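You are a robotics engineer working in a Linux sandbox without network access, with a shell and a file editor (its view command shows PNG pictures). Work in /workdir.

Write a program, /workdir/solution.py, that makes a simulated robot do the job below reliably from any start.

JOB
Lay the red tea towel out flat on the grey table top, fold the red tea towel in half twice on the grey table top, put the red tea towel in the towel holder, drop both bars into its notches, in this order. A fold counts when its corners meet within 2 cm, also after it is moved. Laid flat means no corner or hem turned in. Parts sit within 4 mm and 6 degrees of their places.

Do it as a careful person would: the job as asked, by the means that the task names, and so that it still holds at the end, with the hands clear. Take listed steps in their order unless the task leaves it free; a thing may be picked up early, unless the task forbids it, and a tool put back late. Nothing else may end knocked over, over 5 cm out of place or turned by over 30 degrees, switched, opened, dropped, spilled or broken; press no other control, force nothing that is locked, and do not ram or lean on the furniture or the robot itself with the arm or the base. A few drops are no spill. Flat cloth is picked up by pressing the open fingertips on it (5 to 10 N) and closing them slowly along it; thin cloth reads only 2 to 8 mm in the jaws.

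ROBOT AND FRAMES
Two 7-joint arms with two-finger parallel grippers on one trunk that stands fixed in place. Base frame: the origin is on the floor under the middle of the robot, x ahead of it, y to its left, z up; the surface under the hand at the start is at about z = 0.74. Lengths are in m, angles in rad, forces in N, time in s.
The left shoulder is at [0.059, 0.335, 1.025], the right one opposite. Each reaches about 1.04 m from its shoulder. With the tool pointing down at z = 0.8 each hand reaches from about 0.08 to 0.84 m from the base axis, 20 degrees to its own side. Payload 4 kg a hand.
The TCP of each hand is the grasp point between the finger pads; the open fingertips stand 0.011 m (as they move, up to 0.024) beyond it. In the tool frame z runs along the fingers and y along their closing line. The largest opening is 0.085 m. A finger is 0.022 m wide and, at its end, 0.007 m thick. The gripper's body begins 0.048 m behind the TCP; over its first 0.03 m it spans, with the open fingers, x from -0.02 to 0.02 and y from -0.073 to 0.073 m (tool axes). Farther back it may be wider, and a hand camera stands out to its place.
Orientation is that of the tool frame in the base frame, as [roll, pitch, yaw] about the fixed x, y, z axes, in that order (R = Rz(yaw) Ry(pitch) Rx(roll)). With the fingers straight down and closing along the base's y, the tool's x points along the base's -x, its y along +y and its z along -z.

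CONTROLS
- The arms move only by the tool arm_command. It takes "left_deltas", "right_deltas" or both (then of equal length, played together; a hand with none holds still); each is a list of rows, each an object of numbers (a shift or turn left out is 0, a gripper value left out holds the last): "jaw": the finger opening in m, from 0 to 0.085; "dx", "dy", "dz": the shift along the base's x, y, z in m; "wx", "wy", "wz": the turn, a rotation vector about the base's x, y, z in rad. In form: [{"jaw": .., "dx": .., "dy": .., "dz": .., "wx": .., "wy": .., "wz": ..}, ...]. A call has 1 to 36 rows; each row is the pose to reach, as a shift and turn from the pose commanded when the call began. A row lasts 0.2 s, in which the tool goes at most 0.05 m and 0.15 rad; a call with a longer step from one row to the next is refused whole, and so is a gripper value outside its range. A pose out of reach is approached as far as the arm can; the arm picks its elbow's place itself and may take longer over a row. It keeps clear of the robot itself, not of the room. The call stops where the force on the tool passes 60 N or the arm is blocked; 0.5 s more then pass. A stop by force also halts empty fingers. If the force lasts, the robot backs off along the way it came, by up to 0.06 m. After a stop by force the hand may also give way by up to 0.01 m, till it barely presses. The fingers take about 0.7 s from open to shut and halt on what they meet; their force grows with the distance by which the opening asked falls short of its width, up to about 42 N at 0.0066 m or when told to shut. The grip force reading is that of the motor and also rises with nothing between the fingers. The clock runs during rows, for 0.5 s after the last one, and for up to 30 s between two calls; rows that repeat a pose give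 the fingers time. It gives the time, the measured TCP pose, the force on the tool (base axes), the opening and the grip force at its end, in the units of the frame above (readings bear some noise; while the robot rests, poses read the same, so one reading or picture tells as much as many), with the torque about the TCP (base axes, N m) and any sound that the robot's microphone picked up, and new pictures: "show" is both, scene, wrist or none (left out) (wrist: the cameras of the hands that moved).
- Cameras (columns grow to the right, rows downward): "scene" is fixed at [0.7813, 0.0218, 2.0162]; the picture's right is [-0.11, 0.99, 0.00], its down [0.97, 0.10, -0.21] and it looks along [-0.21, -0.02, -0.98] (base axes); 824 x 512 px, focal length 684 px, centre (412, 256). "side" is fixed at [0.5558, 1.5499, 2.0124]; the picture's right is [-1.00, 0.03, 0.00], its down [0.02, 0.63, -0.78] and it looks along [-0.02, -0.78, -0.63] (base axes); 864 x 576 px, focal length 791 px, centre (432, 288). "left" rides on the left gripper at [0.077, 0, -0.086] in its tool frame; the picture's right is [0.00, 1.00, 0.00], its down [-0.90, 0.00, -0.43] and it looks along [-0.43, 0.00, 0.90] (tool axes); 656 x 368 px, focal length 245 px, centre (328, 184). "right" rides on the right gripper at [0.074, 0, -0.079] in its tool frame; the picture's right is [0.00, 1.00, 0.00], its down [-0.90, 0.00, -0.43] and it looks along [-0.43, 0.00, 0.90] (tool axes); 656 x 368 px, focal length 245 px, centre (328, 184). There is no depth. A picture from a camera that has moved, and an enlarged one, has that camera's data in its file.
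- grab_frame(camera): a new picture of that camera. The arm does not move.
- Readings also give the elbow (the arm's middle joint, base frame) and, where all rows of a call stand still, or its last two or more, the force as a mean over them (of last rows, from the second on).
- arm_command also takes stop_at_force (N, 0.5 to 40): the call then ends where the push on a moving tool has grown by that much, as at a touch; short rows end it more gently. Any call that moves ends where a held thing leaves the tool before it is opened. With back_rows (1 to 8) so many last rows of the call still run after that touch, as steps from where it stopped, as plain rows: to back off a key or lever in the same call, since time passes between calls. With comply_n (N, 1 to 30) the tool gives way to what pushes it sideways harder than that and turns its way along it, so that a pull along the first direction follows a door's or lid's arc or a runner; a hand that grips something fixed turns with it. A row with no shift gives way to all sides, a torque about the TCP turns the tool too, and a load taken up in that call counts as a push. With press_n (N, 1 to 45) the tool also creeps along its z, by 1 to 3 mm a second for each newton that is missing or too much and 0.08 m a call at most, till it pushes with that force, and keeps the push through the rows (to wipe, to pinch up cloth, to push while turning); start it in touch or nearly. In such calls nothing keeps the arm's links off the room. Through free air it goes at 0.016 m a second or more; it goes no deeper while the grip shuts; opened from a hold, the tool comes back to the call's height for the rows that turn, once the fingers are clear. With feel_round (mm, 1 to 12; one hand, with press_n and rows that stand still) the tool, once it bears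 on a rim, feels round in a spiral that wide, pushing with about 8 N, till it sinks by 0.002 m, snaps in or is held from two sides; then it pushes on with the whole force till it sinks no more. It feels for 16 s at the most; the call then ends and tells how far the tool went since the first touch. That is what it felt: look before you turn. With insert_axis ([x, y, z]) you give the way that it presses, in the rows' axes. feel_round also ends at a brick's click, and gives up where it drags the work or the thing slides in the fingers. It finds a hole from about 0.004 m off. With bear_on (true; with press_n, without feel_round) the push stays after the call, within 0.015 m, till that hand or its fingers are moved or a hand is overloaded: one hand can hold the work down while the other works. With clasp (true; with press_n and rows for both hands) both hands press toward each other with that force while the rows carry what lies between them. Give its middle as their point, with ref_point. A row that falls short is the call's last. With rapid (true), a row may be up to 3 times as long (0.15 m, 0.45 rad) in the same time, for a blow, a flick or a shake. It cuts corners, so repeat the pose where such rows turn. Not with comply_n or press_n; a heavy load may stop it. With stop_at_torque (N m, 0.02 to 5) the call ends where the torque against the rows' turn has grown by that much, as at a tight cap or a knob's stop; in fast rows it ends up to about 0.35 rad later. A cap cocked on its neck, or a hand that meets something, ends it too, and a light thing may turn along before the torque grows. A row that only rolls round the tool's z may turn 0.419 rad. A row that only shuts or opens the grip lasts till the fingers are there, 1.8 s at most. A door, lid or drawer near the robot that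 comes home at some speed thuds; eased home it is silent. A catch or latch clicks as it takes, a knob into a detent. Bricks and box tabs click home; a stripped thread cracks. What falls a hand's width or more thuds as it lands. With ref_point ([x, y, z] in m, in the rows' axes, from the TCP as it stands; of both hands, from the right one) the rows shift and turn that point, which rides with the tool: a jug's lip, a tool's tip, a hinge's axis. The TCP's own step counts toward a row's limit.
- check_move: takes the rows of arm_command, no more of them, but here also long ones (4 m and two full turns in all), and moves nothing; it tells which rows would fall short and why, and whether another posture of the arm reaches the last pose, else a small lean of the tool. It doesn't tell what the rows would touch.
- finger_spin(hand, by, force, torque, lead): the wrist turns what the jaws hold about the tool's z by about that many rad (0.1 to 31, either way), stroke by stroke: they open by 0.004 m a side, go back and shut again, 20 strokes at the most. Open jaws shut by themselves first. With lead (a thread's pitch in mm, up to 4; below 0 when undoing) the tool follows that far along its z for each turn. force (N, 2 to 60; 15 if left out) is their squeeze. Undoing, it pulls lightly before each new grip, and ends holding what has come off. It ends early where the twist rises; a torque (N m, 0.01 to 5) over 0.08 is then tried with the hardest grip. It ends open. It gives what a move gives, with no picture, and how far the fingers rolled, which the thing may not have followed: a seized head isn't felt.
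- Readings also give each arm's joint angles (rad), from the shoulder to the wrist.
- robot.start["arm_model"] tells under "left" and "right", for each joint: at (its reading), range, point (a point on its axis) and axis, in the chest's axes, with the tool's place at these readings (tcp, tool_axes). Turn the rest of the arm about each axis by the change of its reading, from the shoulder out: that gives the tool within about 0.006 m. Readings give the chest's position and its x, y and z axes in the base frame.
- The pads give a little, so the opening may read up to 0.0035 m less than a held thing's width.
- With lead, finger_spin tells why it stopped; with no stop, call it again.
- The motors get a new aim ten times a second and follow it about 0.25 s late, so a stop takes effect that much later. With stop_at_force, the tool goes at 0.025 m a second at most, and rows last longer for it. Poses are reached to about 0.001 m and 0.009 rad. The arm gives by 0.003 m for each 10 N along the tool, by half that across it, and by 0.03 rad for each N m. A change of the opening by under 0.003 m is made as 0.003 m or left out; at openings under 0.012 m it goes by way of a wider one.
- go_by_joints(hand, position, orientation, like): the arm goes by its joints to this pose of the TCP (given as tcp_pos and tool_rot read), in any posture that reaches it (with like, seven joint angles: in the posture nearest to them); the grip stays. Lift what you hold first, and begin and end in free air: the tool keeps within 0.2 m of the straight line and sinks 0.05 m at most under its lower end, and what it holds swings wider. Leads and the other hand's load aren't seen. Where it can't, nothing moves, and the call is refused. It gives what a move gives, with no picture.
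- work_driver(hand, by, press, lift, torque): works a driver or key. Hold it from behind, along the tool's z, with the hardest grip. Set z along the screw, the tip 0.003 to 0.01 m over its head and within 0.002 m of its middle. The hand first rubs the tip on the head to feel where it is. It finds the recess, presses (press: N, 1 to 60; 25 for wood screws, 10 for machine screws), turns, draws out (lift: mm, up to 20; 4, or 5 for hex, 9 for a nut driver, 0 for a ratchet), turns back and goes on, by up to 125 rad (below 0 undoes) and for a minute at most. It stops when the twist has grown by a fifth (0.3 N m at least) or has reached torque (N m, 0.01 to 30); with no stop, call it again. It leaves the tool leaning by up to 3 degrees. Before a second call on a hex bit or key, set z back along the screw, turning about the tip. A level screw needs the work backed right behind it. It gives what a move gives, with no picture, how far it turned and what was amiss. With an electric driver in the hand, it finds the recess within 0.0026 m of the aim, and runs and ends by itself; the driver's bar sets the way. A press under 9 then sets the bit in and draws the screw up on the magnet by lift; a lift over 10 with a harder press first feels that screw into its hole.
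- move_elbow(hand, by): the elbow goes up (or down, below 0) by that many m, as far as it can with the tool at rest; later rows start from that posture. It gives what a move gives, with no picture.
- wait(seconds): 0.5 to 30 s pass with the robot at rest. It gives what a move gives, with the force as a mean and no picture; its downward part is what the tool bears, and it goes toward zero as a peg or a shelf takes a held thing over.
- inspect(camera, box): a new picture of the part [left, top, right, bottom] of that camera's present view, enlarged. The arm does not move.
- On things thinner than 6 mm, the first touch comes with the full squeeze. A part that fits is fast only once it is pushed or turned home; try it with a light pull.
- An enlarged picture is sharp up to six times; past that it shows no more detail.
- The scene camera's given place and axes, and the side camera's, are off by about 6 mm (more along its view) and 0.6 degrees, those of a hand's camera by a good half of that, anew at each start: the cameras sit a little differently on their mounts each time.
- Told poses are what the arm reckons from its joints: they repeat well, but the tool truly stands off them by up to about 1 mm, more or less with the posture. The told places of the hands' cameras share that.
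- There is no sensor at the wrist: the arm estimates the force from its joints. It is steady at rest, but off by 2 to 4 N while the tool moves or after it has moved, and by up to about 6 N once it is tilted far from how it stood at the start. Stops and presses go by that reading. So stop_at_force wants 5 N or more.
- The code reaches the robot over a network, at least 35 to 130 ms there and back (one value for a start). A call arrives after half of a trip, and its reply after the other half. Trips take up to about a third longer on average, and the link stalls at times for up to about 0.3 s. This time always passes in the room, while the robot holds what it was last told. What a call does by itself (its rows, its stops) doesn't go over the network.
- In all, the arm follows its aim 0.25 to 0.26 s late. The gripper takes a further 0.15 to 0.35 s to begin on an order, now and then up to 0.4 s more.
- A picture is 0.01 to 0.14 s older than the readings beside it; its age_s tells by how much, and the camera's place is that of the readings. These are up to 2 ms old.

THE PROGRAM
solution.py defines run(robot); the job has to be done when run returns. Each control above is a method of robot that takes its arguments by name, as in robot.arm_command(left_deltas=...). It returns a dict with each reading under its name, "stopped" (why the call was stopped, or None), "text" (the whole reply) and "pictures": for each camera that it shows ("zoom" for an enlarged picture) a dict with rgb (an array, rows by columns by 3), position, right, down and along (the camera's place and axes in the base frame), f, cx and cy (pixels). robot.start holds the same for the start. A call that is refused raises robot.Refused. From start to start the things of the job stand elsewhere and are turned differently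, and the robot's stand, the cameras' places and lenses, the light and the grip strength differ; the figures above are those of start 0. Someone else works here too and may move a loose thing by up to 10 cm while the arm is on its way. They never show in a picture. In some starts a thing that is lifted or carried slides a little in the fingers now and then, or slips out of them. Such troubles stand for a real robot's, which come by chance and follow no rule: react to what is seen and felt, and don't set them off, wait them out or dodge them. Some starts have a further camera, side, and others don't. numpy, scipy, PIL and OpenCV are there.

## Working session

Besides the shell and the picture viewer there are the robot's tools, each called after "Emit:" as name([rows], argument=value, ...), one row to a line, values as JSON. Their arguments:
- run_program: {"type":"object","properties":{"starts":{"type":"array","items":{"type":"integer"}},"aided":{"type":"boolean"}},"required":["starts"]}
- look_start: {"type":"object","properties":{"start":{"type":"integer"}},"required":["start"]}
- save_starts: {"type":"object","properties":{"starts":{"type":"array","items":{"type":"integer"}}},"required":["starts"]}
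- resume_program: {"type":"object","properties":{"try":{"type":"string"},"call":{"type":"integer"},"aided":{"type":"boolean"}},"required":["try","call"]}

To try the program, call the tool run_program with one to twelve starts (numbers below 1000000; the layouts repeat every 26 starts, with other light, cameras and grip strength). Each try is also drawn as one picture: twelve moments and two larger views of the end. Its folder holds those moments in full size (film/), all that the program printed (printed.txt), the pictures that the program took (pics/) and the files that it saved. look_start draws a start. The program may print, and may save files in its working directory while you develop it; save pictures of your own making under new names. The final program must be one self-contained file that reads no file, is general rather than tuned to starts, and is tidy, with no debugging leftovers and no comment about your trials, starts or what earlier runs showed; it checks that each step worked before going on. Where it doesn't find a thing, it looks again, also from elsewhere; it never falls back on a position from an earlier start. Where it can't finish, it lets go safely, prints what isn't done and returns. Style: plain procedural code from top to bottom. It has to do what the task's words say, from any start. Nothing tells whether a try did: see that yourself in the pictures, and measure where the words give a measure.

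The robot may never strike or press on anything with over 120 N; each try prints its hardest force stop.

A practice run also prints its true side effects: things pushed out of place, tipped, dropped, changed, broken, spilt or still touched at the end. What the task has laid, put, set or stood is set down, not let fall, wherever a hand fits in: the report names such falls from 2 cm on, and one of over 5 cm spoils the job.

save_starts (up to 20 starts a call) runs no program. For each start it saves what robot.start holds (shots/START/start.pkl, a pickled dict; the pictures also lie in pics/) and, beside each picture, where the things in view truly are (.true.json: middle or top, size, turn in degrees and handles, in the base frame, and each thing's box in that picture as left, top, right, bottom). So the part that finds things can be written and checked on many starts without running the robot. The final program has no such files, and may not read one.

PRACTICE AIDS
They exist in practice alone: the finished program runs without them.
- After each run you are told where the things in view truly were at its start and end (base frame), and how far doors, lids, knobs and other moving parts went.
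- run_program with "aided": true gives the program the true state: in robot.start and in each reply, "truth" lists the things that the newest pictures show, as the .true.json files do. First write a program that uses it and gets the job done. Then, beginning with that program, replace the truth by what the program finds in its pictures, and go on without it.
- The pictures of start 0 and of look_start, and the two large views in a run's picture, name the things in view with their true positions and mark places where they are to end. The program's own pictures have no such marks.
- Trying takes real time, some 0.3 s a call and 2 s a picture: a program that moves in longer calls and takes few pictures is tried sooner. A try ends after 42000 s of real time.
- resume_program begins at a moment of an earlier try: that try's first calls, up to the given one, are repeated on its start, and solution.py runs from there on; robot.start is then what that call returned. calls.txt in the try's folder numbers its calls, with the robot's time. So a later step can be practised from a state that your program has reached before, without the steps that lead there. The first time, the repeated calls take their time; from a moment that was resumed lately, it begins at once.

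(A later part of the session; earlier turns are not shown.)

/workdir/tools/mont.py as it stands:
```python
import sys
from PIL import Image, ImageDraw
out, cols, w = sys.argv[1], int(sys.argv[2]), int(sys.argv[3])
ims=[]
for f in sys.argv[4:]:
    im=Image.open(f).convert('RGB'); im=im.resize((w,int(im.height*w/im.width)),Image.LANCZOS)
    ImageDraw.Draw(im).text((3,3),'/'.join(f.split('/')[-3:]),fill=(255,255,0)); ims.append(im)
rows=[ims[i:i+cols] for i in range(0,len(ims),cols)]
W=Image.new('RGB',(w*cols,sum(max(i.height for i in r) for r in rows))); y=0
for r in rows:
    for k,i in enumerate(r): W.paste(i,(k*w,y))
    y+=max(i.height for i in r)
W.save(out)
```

View /tmp/m.jpg

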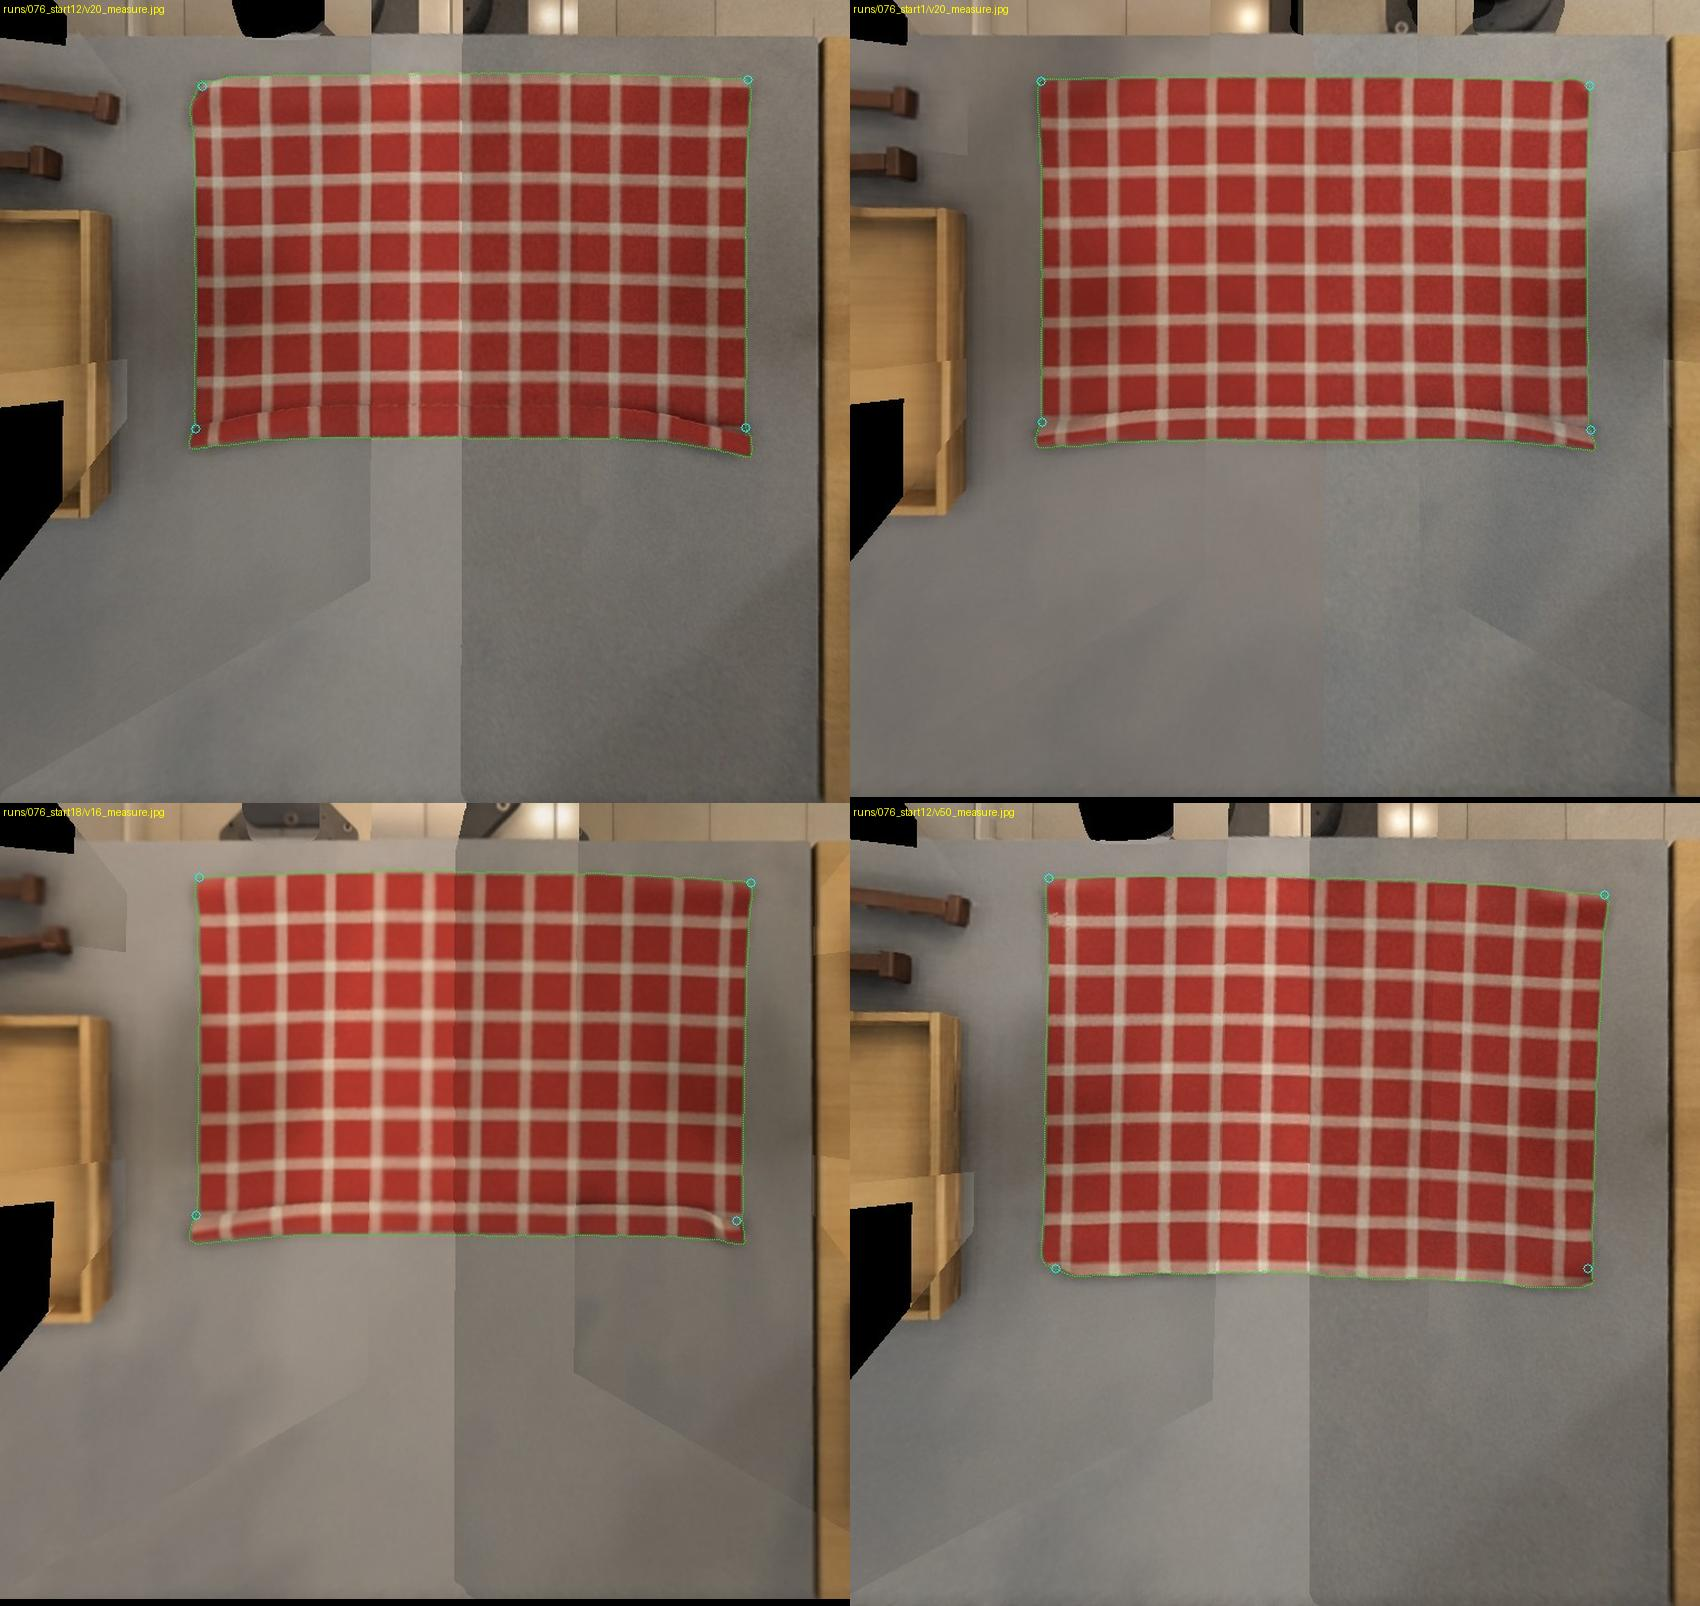

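```bash
cd /workdir; for s in 0 4 9 10; do echo == $s; grep -A1 -E "^\[(survey|laid|shut)\]" runs/068_start$s/log.txt | grep -v '^--' | paste - - | python3 -c "
import sys,ast,re,numpy as np
for l in list(sys.stdin)[-17:-5]:
    tag=l[1:l.index(']')]; i=l.index(']]',l.index('\t'))+2; c=np.array(ast.literal_eval(l[l.index('[[',l.index('\t')):i]))
    tips=re.findall(r'[lr]:(\[[^\]]*\])',l); w=re.findall(r'w=([0-9.]+)',l)
    print(tag,(tips,w) if tag!='survey' else '',[(int(p[0]*1000),int(p[1]*1000),int(round((p[2]-.74)*1000))) for p in c],l[i:].strip())
"; done; ls runs/068_start0/film | head -20
```

```text
== 0
shut (['[0.665, 0.214, 1.04]', '[0.319, 0.19, 0.742]'], ['0.0026', '0.0023']) [(455, 50, 3), (322, 183, 2), (745, 184, 15), (660, 212, 317)] 0.33 1.059
laid (['[0.622, 0.522, 0.785]', '[0.619, -0.066, 0.784]'], ['0.0026', '0.0023']) [(390, 147, 1), (628, -67, 44), (434, 321, 1), (627, 522, 62)] 0.5 0.807
shut (['[0.621, 0.523, 0.786]', '[0.422, 0.175, 0.742]'], ['0.0026', '0.002']) [(422, 171, 1), (661, -32, 1), (428, 342, 1), (627, 524, 63)] 0.52 0.808
laid (['[0.7, 0.432, 0.754]', '[0.701, -0.004, 0.754]'], ['0.0026', '0.002']) [(706, -5, 13), (410, -8, 11), (431, 480, 1), (706, 432, 30)] 0.82 0.776
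survey  [(726, -4, 29), (410, -8, 11), (431, 480, 1), (698, 451, 7)] 0.85 0.772
survey  [(726, -4, 29), (410, -8, 11), (431, 480, 1), (698, 451, 7)] 0.85 0.772
shut (['[0.462, 0.464, 0.742]', '[0.435, -0.002, 0.742]'], ['0.0023', '0.0023']) [(733, -1, 24), (435, 2, 16), (463, 475, 1), (698, 452, 7)] 0.81 0.772
laid (['[0.695, 0.447, 0.748]', '[0.695, -0.02, 0.748]'], ['0.0023', '0.0023']) [(370, -32, 1), (695, -16, 21), (695, 458, 7), (373, 463, 1)] 0.91 0.761
survey  [(374, -30, 1), (721, -19, 5), (719, 456, 16), (381, 465, 1)] 0.98 0.757
shut (['[0.414, 0.452, 0.741]', '[0.405, -0.018, 0.742]'], ['0.0053', '0.0023']) [(405, -28, 2), (717, -23, 5), (715, 461, 16), (412, 462, 1)] 0.95 0.757
laid (['[0.695, 0.449, 0.748]', '[0.695, -0.021, 0.748]'], ['0.0023', '0.0023']) [(695, -31, 8), (376, -25, 14), (370, 463, 1), (695, 459, 8)] 0.93 0.769
survey  [(719, -29, 15), (378, -23, 14), (376, 466, 1), (724, 458, 14)] 0.99 0.755
== 4
survey  [(667, 35, 11), (398, 33, 1), (417, -457, 1), (702, -421, 2)] 0.84 0.763
survey  [(667, 35, 11), (398, 33, 1), (417, -457, 1), (702, -421, 2)] 0.84 0.763
shut (['[0.431, 0.021, 0.741]', '[0.449, -0.446, 0.742]'], ['0.0025', '0.0025']) [(668, 35, 11), (430, 29, 2), (448, -446, 22), (686, -430, 2)] 0.78 0.763
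laid (['[0.695, 0.049, 0.748]', '[0.696, -0.417, 0.749]'], ['0.0025', '0.0025']) [(374, 58, 1), (695, 57, 9), (695, -417, 29), (389, -430, 1)] 0.92 0.769
survey  [(382, 60, 1), (721, 54, 16), (737, -428, 1), (392, -430, 1)] 0.99 0.756
shut (['[0.415, 0.048, 0.741]', '[0.424, -0.421, 0.742]'], ['0.0025', '0.0028']) [(414, 58, 1), (719, 56, 16), (737, -428, 1), (424, -423, 2)] 0.95 0.756
laid (['[0.695, 0.049, 0.748]', '[0.696, -0.416, 0.748]'], ['0.0025', '0.0025']) [(695, 59, 8), (373, 58, 1), (376, -435, 7), (696, -419, 8)] 0.91 0.762
survey  [(714, 58, 16), (379, 58, 1), (382, -435, 7), (711, -418, 16)] 0.98 0.756
shut (['[0.411, 0.046, 0.741]', '[0.412, -0.422, 0.742]'], ['0.0025', '0.0028']) [(713, 59, 16), (411, 55, 1), (413, -425, 16), (708, -420, 16)] 0.92 0.756
laid (['[0.695, 0.051, 0.748]', '[0.696, -0.417, 0.748]'], ['0.0025', '0.0028']) [(373, 56, 1), (695, 59, 8), (696, -419, 22), (388, -435, 1)] 0.91 0.762
survey  [(380, 55, 1), (718, 56, 15), (745, -424, 1), (399, -437, 1)] 0.98 0.755
shut (['[0.558, 0.041, 0.742]', '[0.569, -0.417, 0.742]'], ['0.0025', '0.0039']) [(397, 58, 1), (703, 60, 16), (732, -432, 1), (413, -435, 1)] 0.92 0.758
== 9
shut (['[0.483, -0.108, 0.741]', '[0.808, -0.15, 1.04]'], ['0.0025', '0.0025']) [(549, -108, 1), (483, -111, 1), (824, -178, 25), (823, -155, 261)] 0.27 1.055
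laid (['[0.709, 0.151, 0.783]', '[0.709, -0.403, 0.784]'], ['0.0025', '0.0025']) [(517, -22, 1), (708, 151, 43), (502, -249, 1), (691, -414, 6)] 0.49 0.803
shut (['[0.709, 0.151, 0.785]', '[0.531, -0.227, 0.742]'], ['0.0025', '0.0022']) [(505, 3, 1), (708, 151, 45), (529, -225, 2), (737, -391, 20)] 0.52 0.804
laid (['[0.743, 0.076, 0.755]', '[0.743, -0.359, 0.754]'], ['0.0025', '0.0022']) [(467, 125, 1), (742, 76, 15), (742, -359, 14), (447, -373, 1)] 0.82 0.776
survey  [(467, 125, 1), (730, 87, 3), (733, -377, 27), (447, -373, 1)] 0.82 0.767
survey  [(467, 125, 1), (730, 87, 3), (733, -377, 27), (447, -373, 1)] 0.82 0.767
shut (['[0.5, 0.111, 0.741]', '[0.482, -0.36, 0.742]'], ['0.0029', '0.005']) [(500, 118, 1), (729, 89, 3), (736, -373, 33), (479, -365, 1)] 0.77 0.773
laid (['[0.739, 0.094, 0.748]', '[0.738, -0.376, 0.748]'], ['0.0029', '0.0025']) [(738, 101, 7), (414, 103, 1), (413, -386, 1), (737, -382, 7)] 0.92 0.761
survey  [(768, 102, 11), (419, 103, 1), (417, -386, 1), (757, -381, 16)] 0.99 0.756
shut (['[0.451, 0.096, 0.741]', '[0.449, -0.376, 0.742]'], ['0.0047', '0.0025']) [(765, 104, 11), (449, 101, 1), (448, -383, 4), (744, -387, 16)] 0.93 0.756
laid (['[0.739, 0.094, 0.748]', '[0.739, -0.377, 0.749]'], ['0.0022', '0.0025']) [(413, 93, 1), (738, 96, 8), (738, -384, 10), (434, -403, 1)] 0.91 0.761
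survey  [(421, 93, 1), (757, 87, 18), (782, -389, 12), (440, -403, 1)] 0.99 0.758
== 10
survey  [(783, 403, 13), (445, 412, 1), (416, -79, 1), (753, -82, 17)] 0.97 0.757
shut (['[0.474, 0.403, 0.742]', '[0.448, -0.068, 0.741]'], ['0.0022', '0.0']) [(785, 404, 11), (473, 397, 1), (422, -76, 1), (753, -82, 17)] 0.96 0.757
survey  [(785, 404, 11), (451, 405, 1), (418, -76, 1), (753, -82, 17)] 0.97 0.757
shut (['[0.487, 0.4, 0.742]', '[0.455, -0.067, 0.742]'], ['0.0022', '0.0022']) [(784, 404, 11), (486, 389, 6), (455, -77, 1), (749, -86, 17)] 0.92 0.771
laid (['[0.738, 0.393, 0.749]', '[0.738, -0.073, 0.749]'], ['0.0022', '0.0022']) [(430, 409, 1), (738, 382, 13), (738, -82, 8), (440, -89, 1)] 0.89 0.77
survey  [(435, 406, 1), (745, 392, 18), (751, -85, 6), (450, -91, 1)] 0.9 0.758
shut (['[0.469, 0.395, 0.741]', '[0.482, -0.079, 0.741]'], ['0.0022', '0.0022']) [(469, 408, 16), (743, 393, 18), (749, -85, 4), (482, -86, 1)] 0.85 0.758
laid (['[0.737, 0.396, 0.747]', '[0.738, -0.076, 0.748]'], ['0.0022', '0.0022']) [(737, 410, 22), (438, 408, 4), (413, -78, 1), (738, -82, 8)] 0.91 0.762
survey  [(784, 405, 7), (441, 408, 4), (417, -78, 1), (758, -79, 16)] 0.98 0.756
shut (['[0.473, 0.396, 0.742]', '[0.45, -0.068, 0.741]'], ['0.003', '0.0022']) [(784, 405, 7), (473, 398, 21), (449, -78, 1), (755, -81, 16)] 0.92 0.763
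laid (['[0.739, 0.392, 0.748]', '[0.739, -0.072, 0.749]'], ['0.003', '0.0022']) [(413, 412, 1), (738, 394, 27), (738, -82, 9), (419, -81, 1)] 0.92 0.767
survey  [(430, 418, 1), (783, 402, 6), (762, -77, 16), (429, -77, 1)] 0.98 0.756
00_0s.png
01_26s.png
02_56s.png
03_84s.png
04_114s.png
05_145s.png
06_173s.png
07_229s.png
08_286s.png
09_356s.png
10_400s.png
11_482s.png
```

```bash
cd /workdir; ls runs/07[345]_start0/v*; grep -h -E "in tool|free|\[\[" runs/075_start0/log.txt | cut -c1-170 | tail -16; python3 tools/mont.py /tmp/m.jpg 2 900 runs/074_start0/v*side.jpg runs/075_start0/v*side.jpg runs/075_start0/v*stack.jpg runs/068_start9/v16_measure.jpg
```

```text
runs/073_start0/v01_fold.jpg
runs/073_start0/v01_fold.pkl
runs/073_start0/v02_level.jpg
runs/073_start0/v02_level.pkl
runs/073_start0/v03_levelr.jpg
runs/073_start0/v04_stack.jpg
runs/073_start0/v04_stack.pkl
runs/073_start0/v05_side.jpg
runs/073_start0/v05_side.pkl
runs/074_start0/v01_fold.jpg
runs/074_start0/v01_fold.pkl
runs/074_start0/v02_level.jpg
runs/074_start0/v02_level.pkl
runs/074_start0/v03_levelr.jpg
runs/074_start0/v04_stack.jpg
runs/074_start0/v04_stack.pkl
runs/074_start0/v05_side.jpg
runs/074_start0/v05_side.pkl
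runs/075_start0/v01_fold.jpg
runs/075_start0/v01_fold.pkl
runs/075_start0/v02_level.jpg
runs/075_start0/v02_level.pkl
runs/075_start0/v03_levelr.jpg
runs/075_start0/v04_stack.jpg
runs/075_start0/v04_stack.pkl
runs/075_start0/v05_side.jpg
runs/075_start0/v05_side.pkl
box [0.454, 0.181] 89.9 0.495 0.1768 0.0071 0.0085 [0.002, 0.009, 0.003, 0.006] [0.503, 0.19] free 1.0
       [[0.378, -0.068, 0.741], [0.38, -0.056, 0.756], [0.373, 0.431, 0.743], [0.373, 0.43, 0.741]] 0.5 0.756 
       [[0.383, 0.378, 0.807], [0.387, 0.367, 0.81], [0.371, 0.422, 0.743], [0.371, 0.421, 0.741]] 0.24 0.971 
       [[0.404, 0.115, 0.9], [0.4, 0.103, 0.897], [0.371, 0.422, 0.743], [0.371, 0.421, 0.741]] 0.36 0.914 
   in tool [[-11, 1, -27], [-1, 0, -19]]
       [[0.364, 0.285, 0.921], [0.372, 0.282, 0.915], [0.371, 0.422, 0.743], [0.371, 0.421, 0.741]] 0.26 0.925 
   in tool [[-9, 1, -27], [-2, 0, -19]]
depths [0.03, 0.031, 0.03, 0.03, 0.03, 0.03, 0.03, 0.029, 0.029, 0.029, 0.028, 0.028, 0.027, 0.026, 0.026, 0.026, 0.026, 0.026] [[-0.028, -0.209, 0.05], [-0.028, -0.21, 0
       [[0.367, 0.409, 0.777], [0.375, 0.405, 0.772], [0.371, 0.426, 0.743], [0.371, 0.425, 0.741]] 0.26 0.783 
   in tool [[-2, 0, -20], [-9, 0, -27], [-9, -35, -10], [-9, -35, -12]]
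[free] t=249.7 real=595 l:[0.387, 0.65, 0.99] y180 w=0.0224 F=[0.1, -0.4, 0.1] r:[0.531, 0.368, 0.857] y90 w=0.0116 F=[-0.7, 0.8, -2.3]
       [[0.369, 0.421, 0.758], [0.374, 0.422, 0.745], [0.369, 0.427, 0.743], [0.369, 0.425, 0.741]] 0.26 0.759 
box [0.459, 0.307] -87.4 0.2463 0.1779 0.0032 0.0022 [0.001, 0.002, 0.004, 0.002] [0.249, 0.182] free 1.0
       [[0.369, 0.421, 0.758], [0.374, 0.422, 0.745], [0.369, 0.427, 0.743], [0.369, 0.425, 0.741]] 0.26 0.759 
SIDES second fold [0.246, 0.178] len l/r [0.001, 0.001] br behind/ahead [-0.0, 0.003] [0.014, 0.003, 0.017, 0.007, 0.016, 0.007] [[0.369, 0.421, 0.758], [0.374, 0.422, 0.
```

View /tmp/m.jpg

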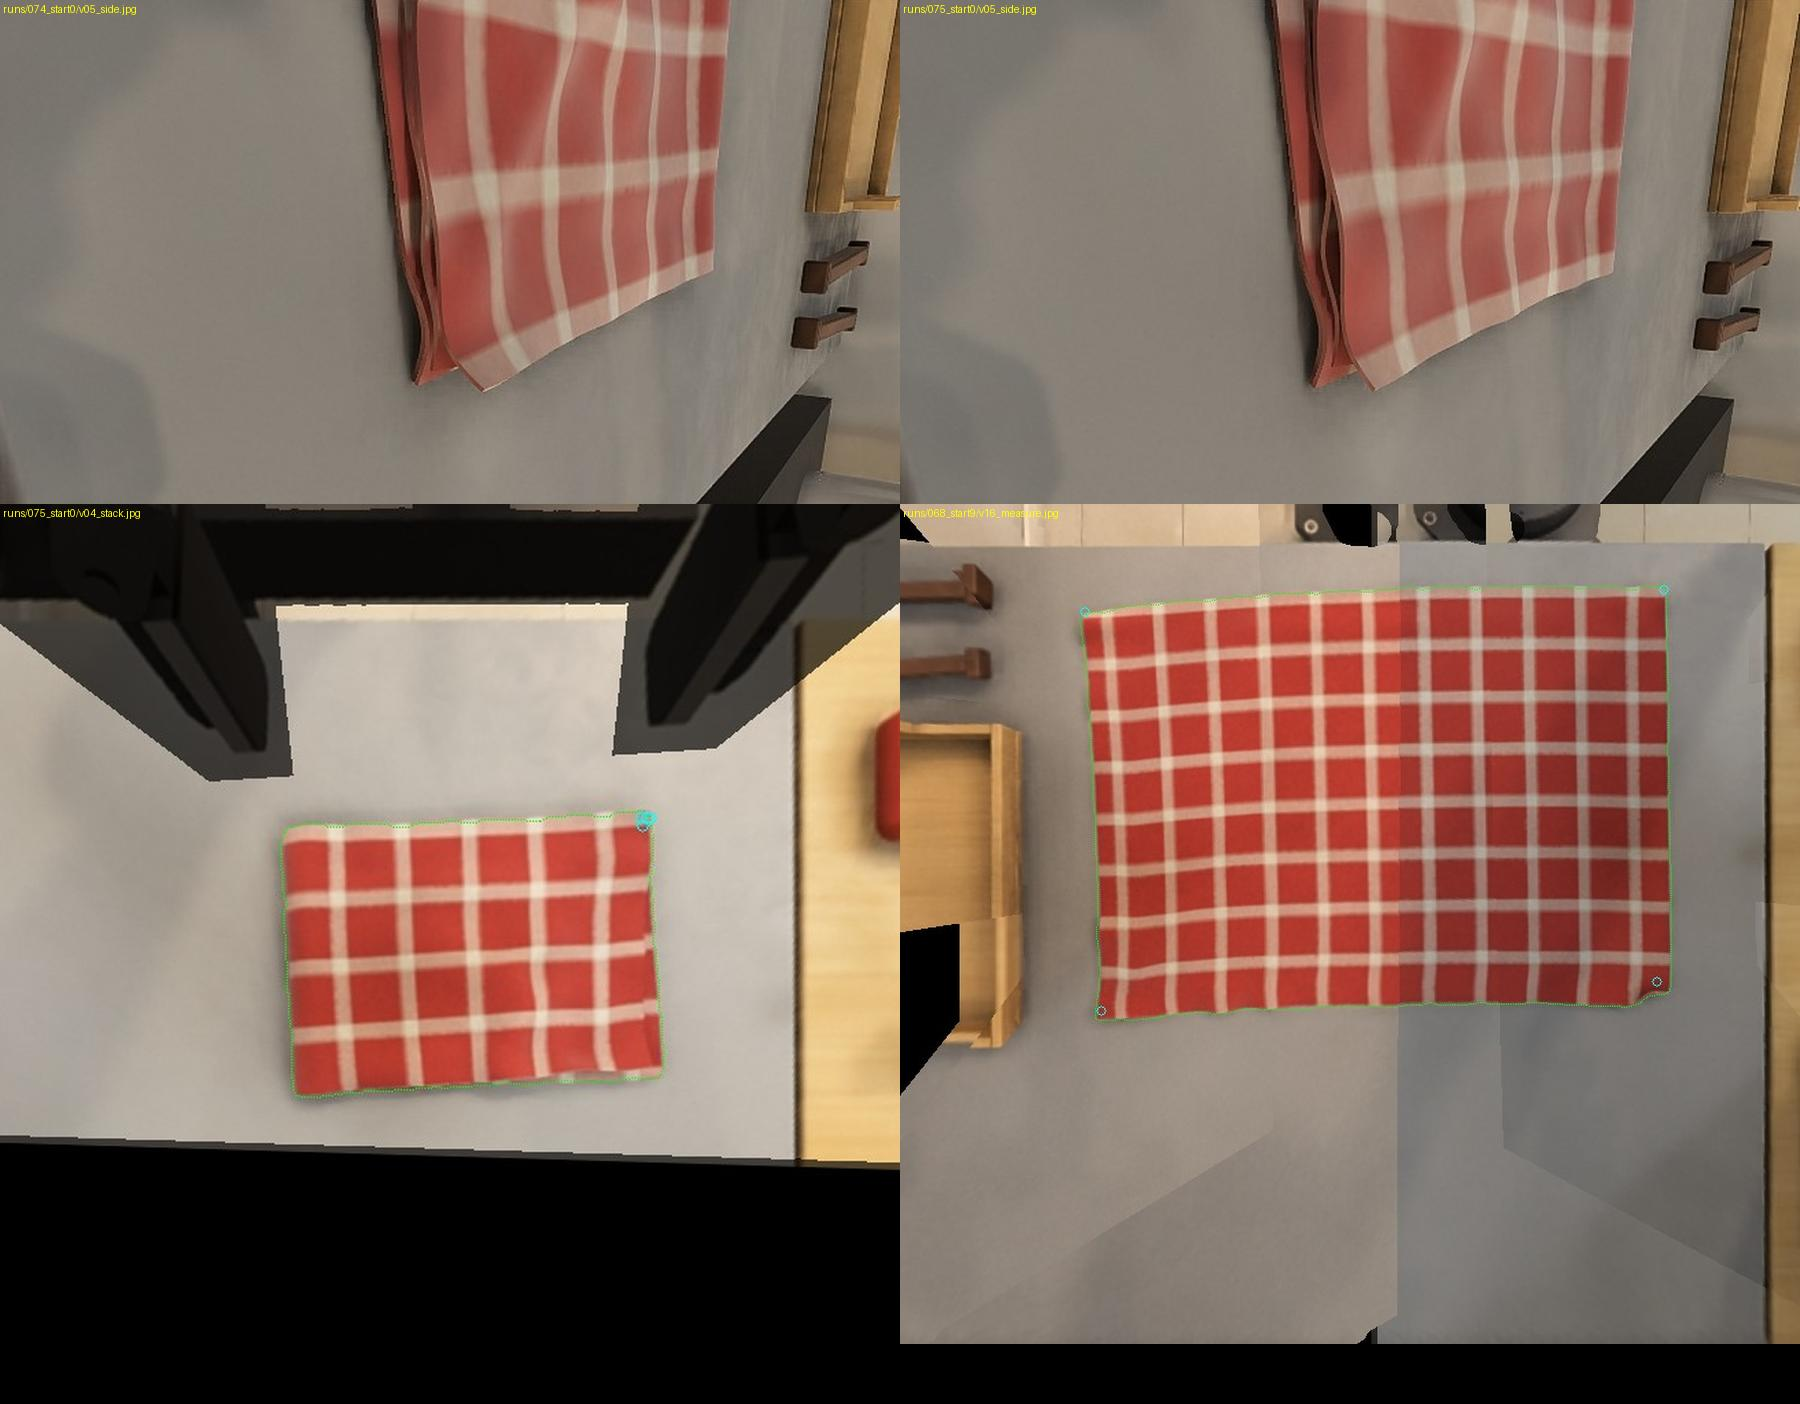

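```bash
cd /workdir && wc -l core.py find.py cloth.py fold.py bars.py main.py dev.py solution.py
```

```text
  538 core.py
  118 find.py
  422 cloth.py
  219 fold.py
  174 bars.py
  117 main.py
  117 dev.py
    1 solution.py
 1706 total
```

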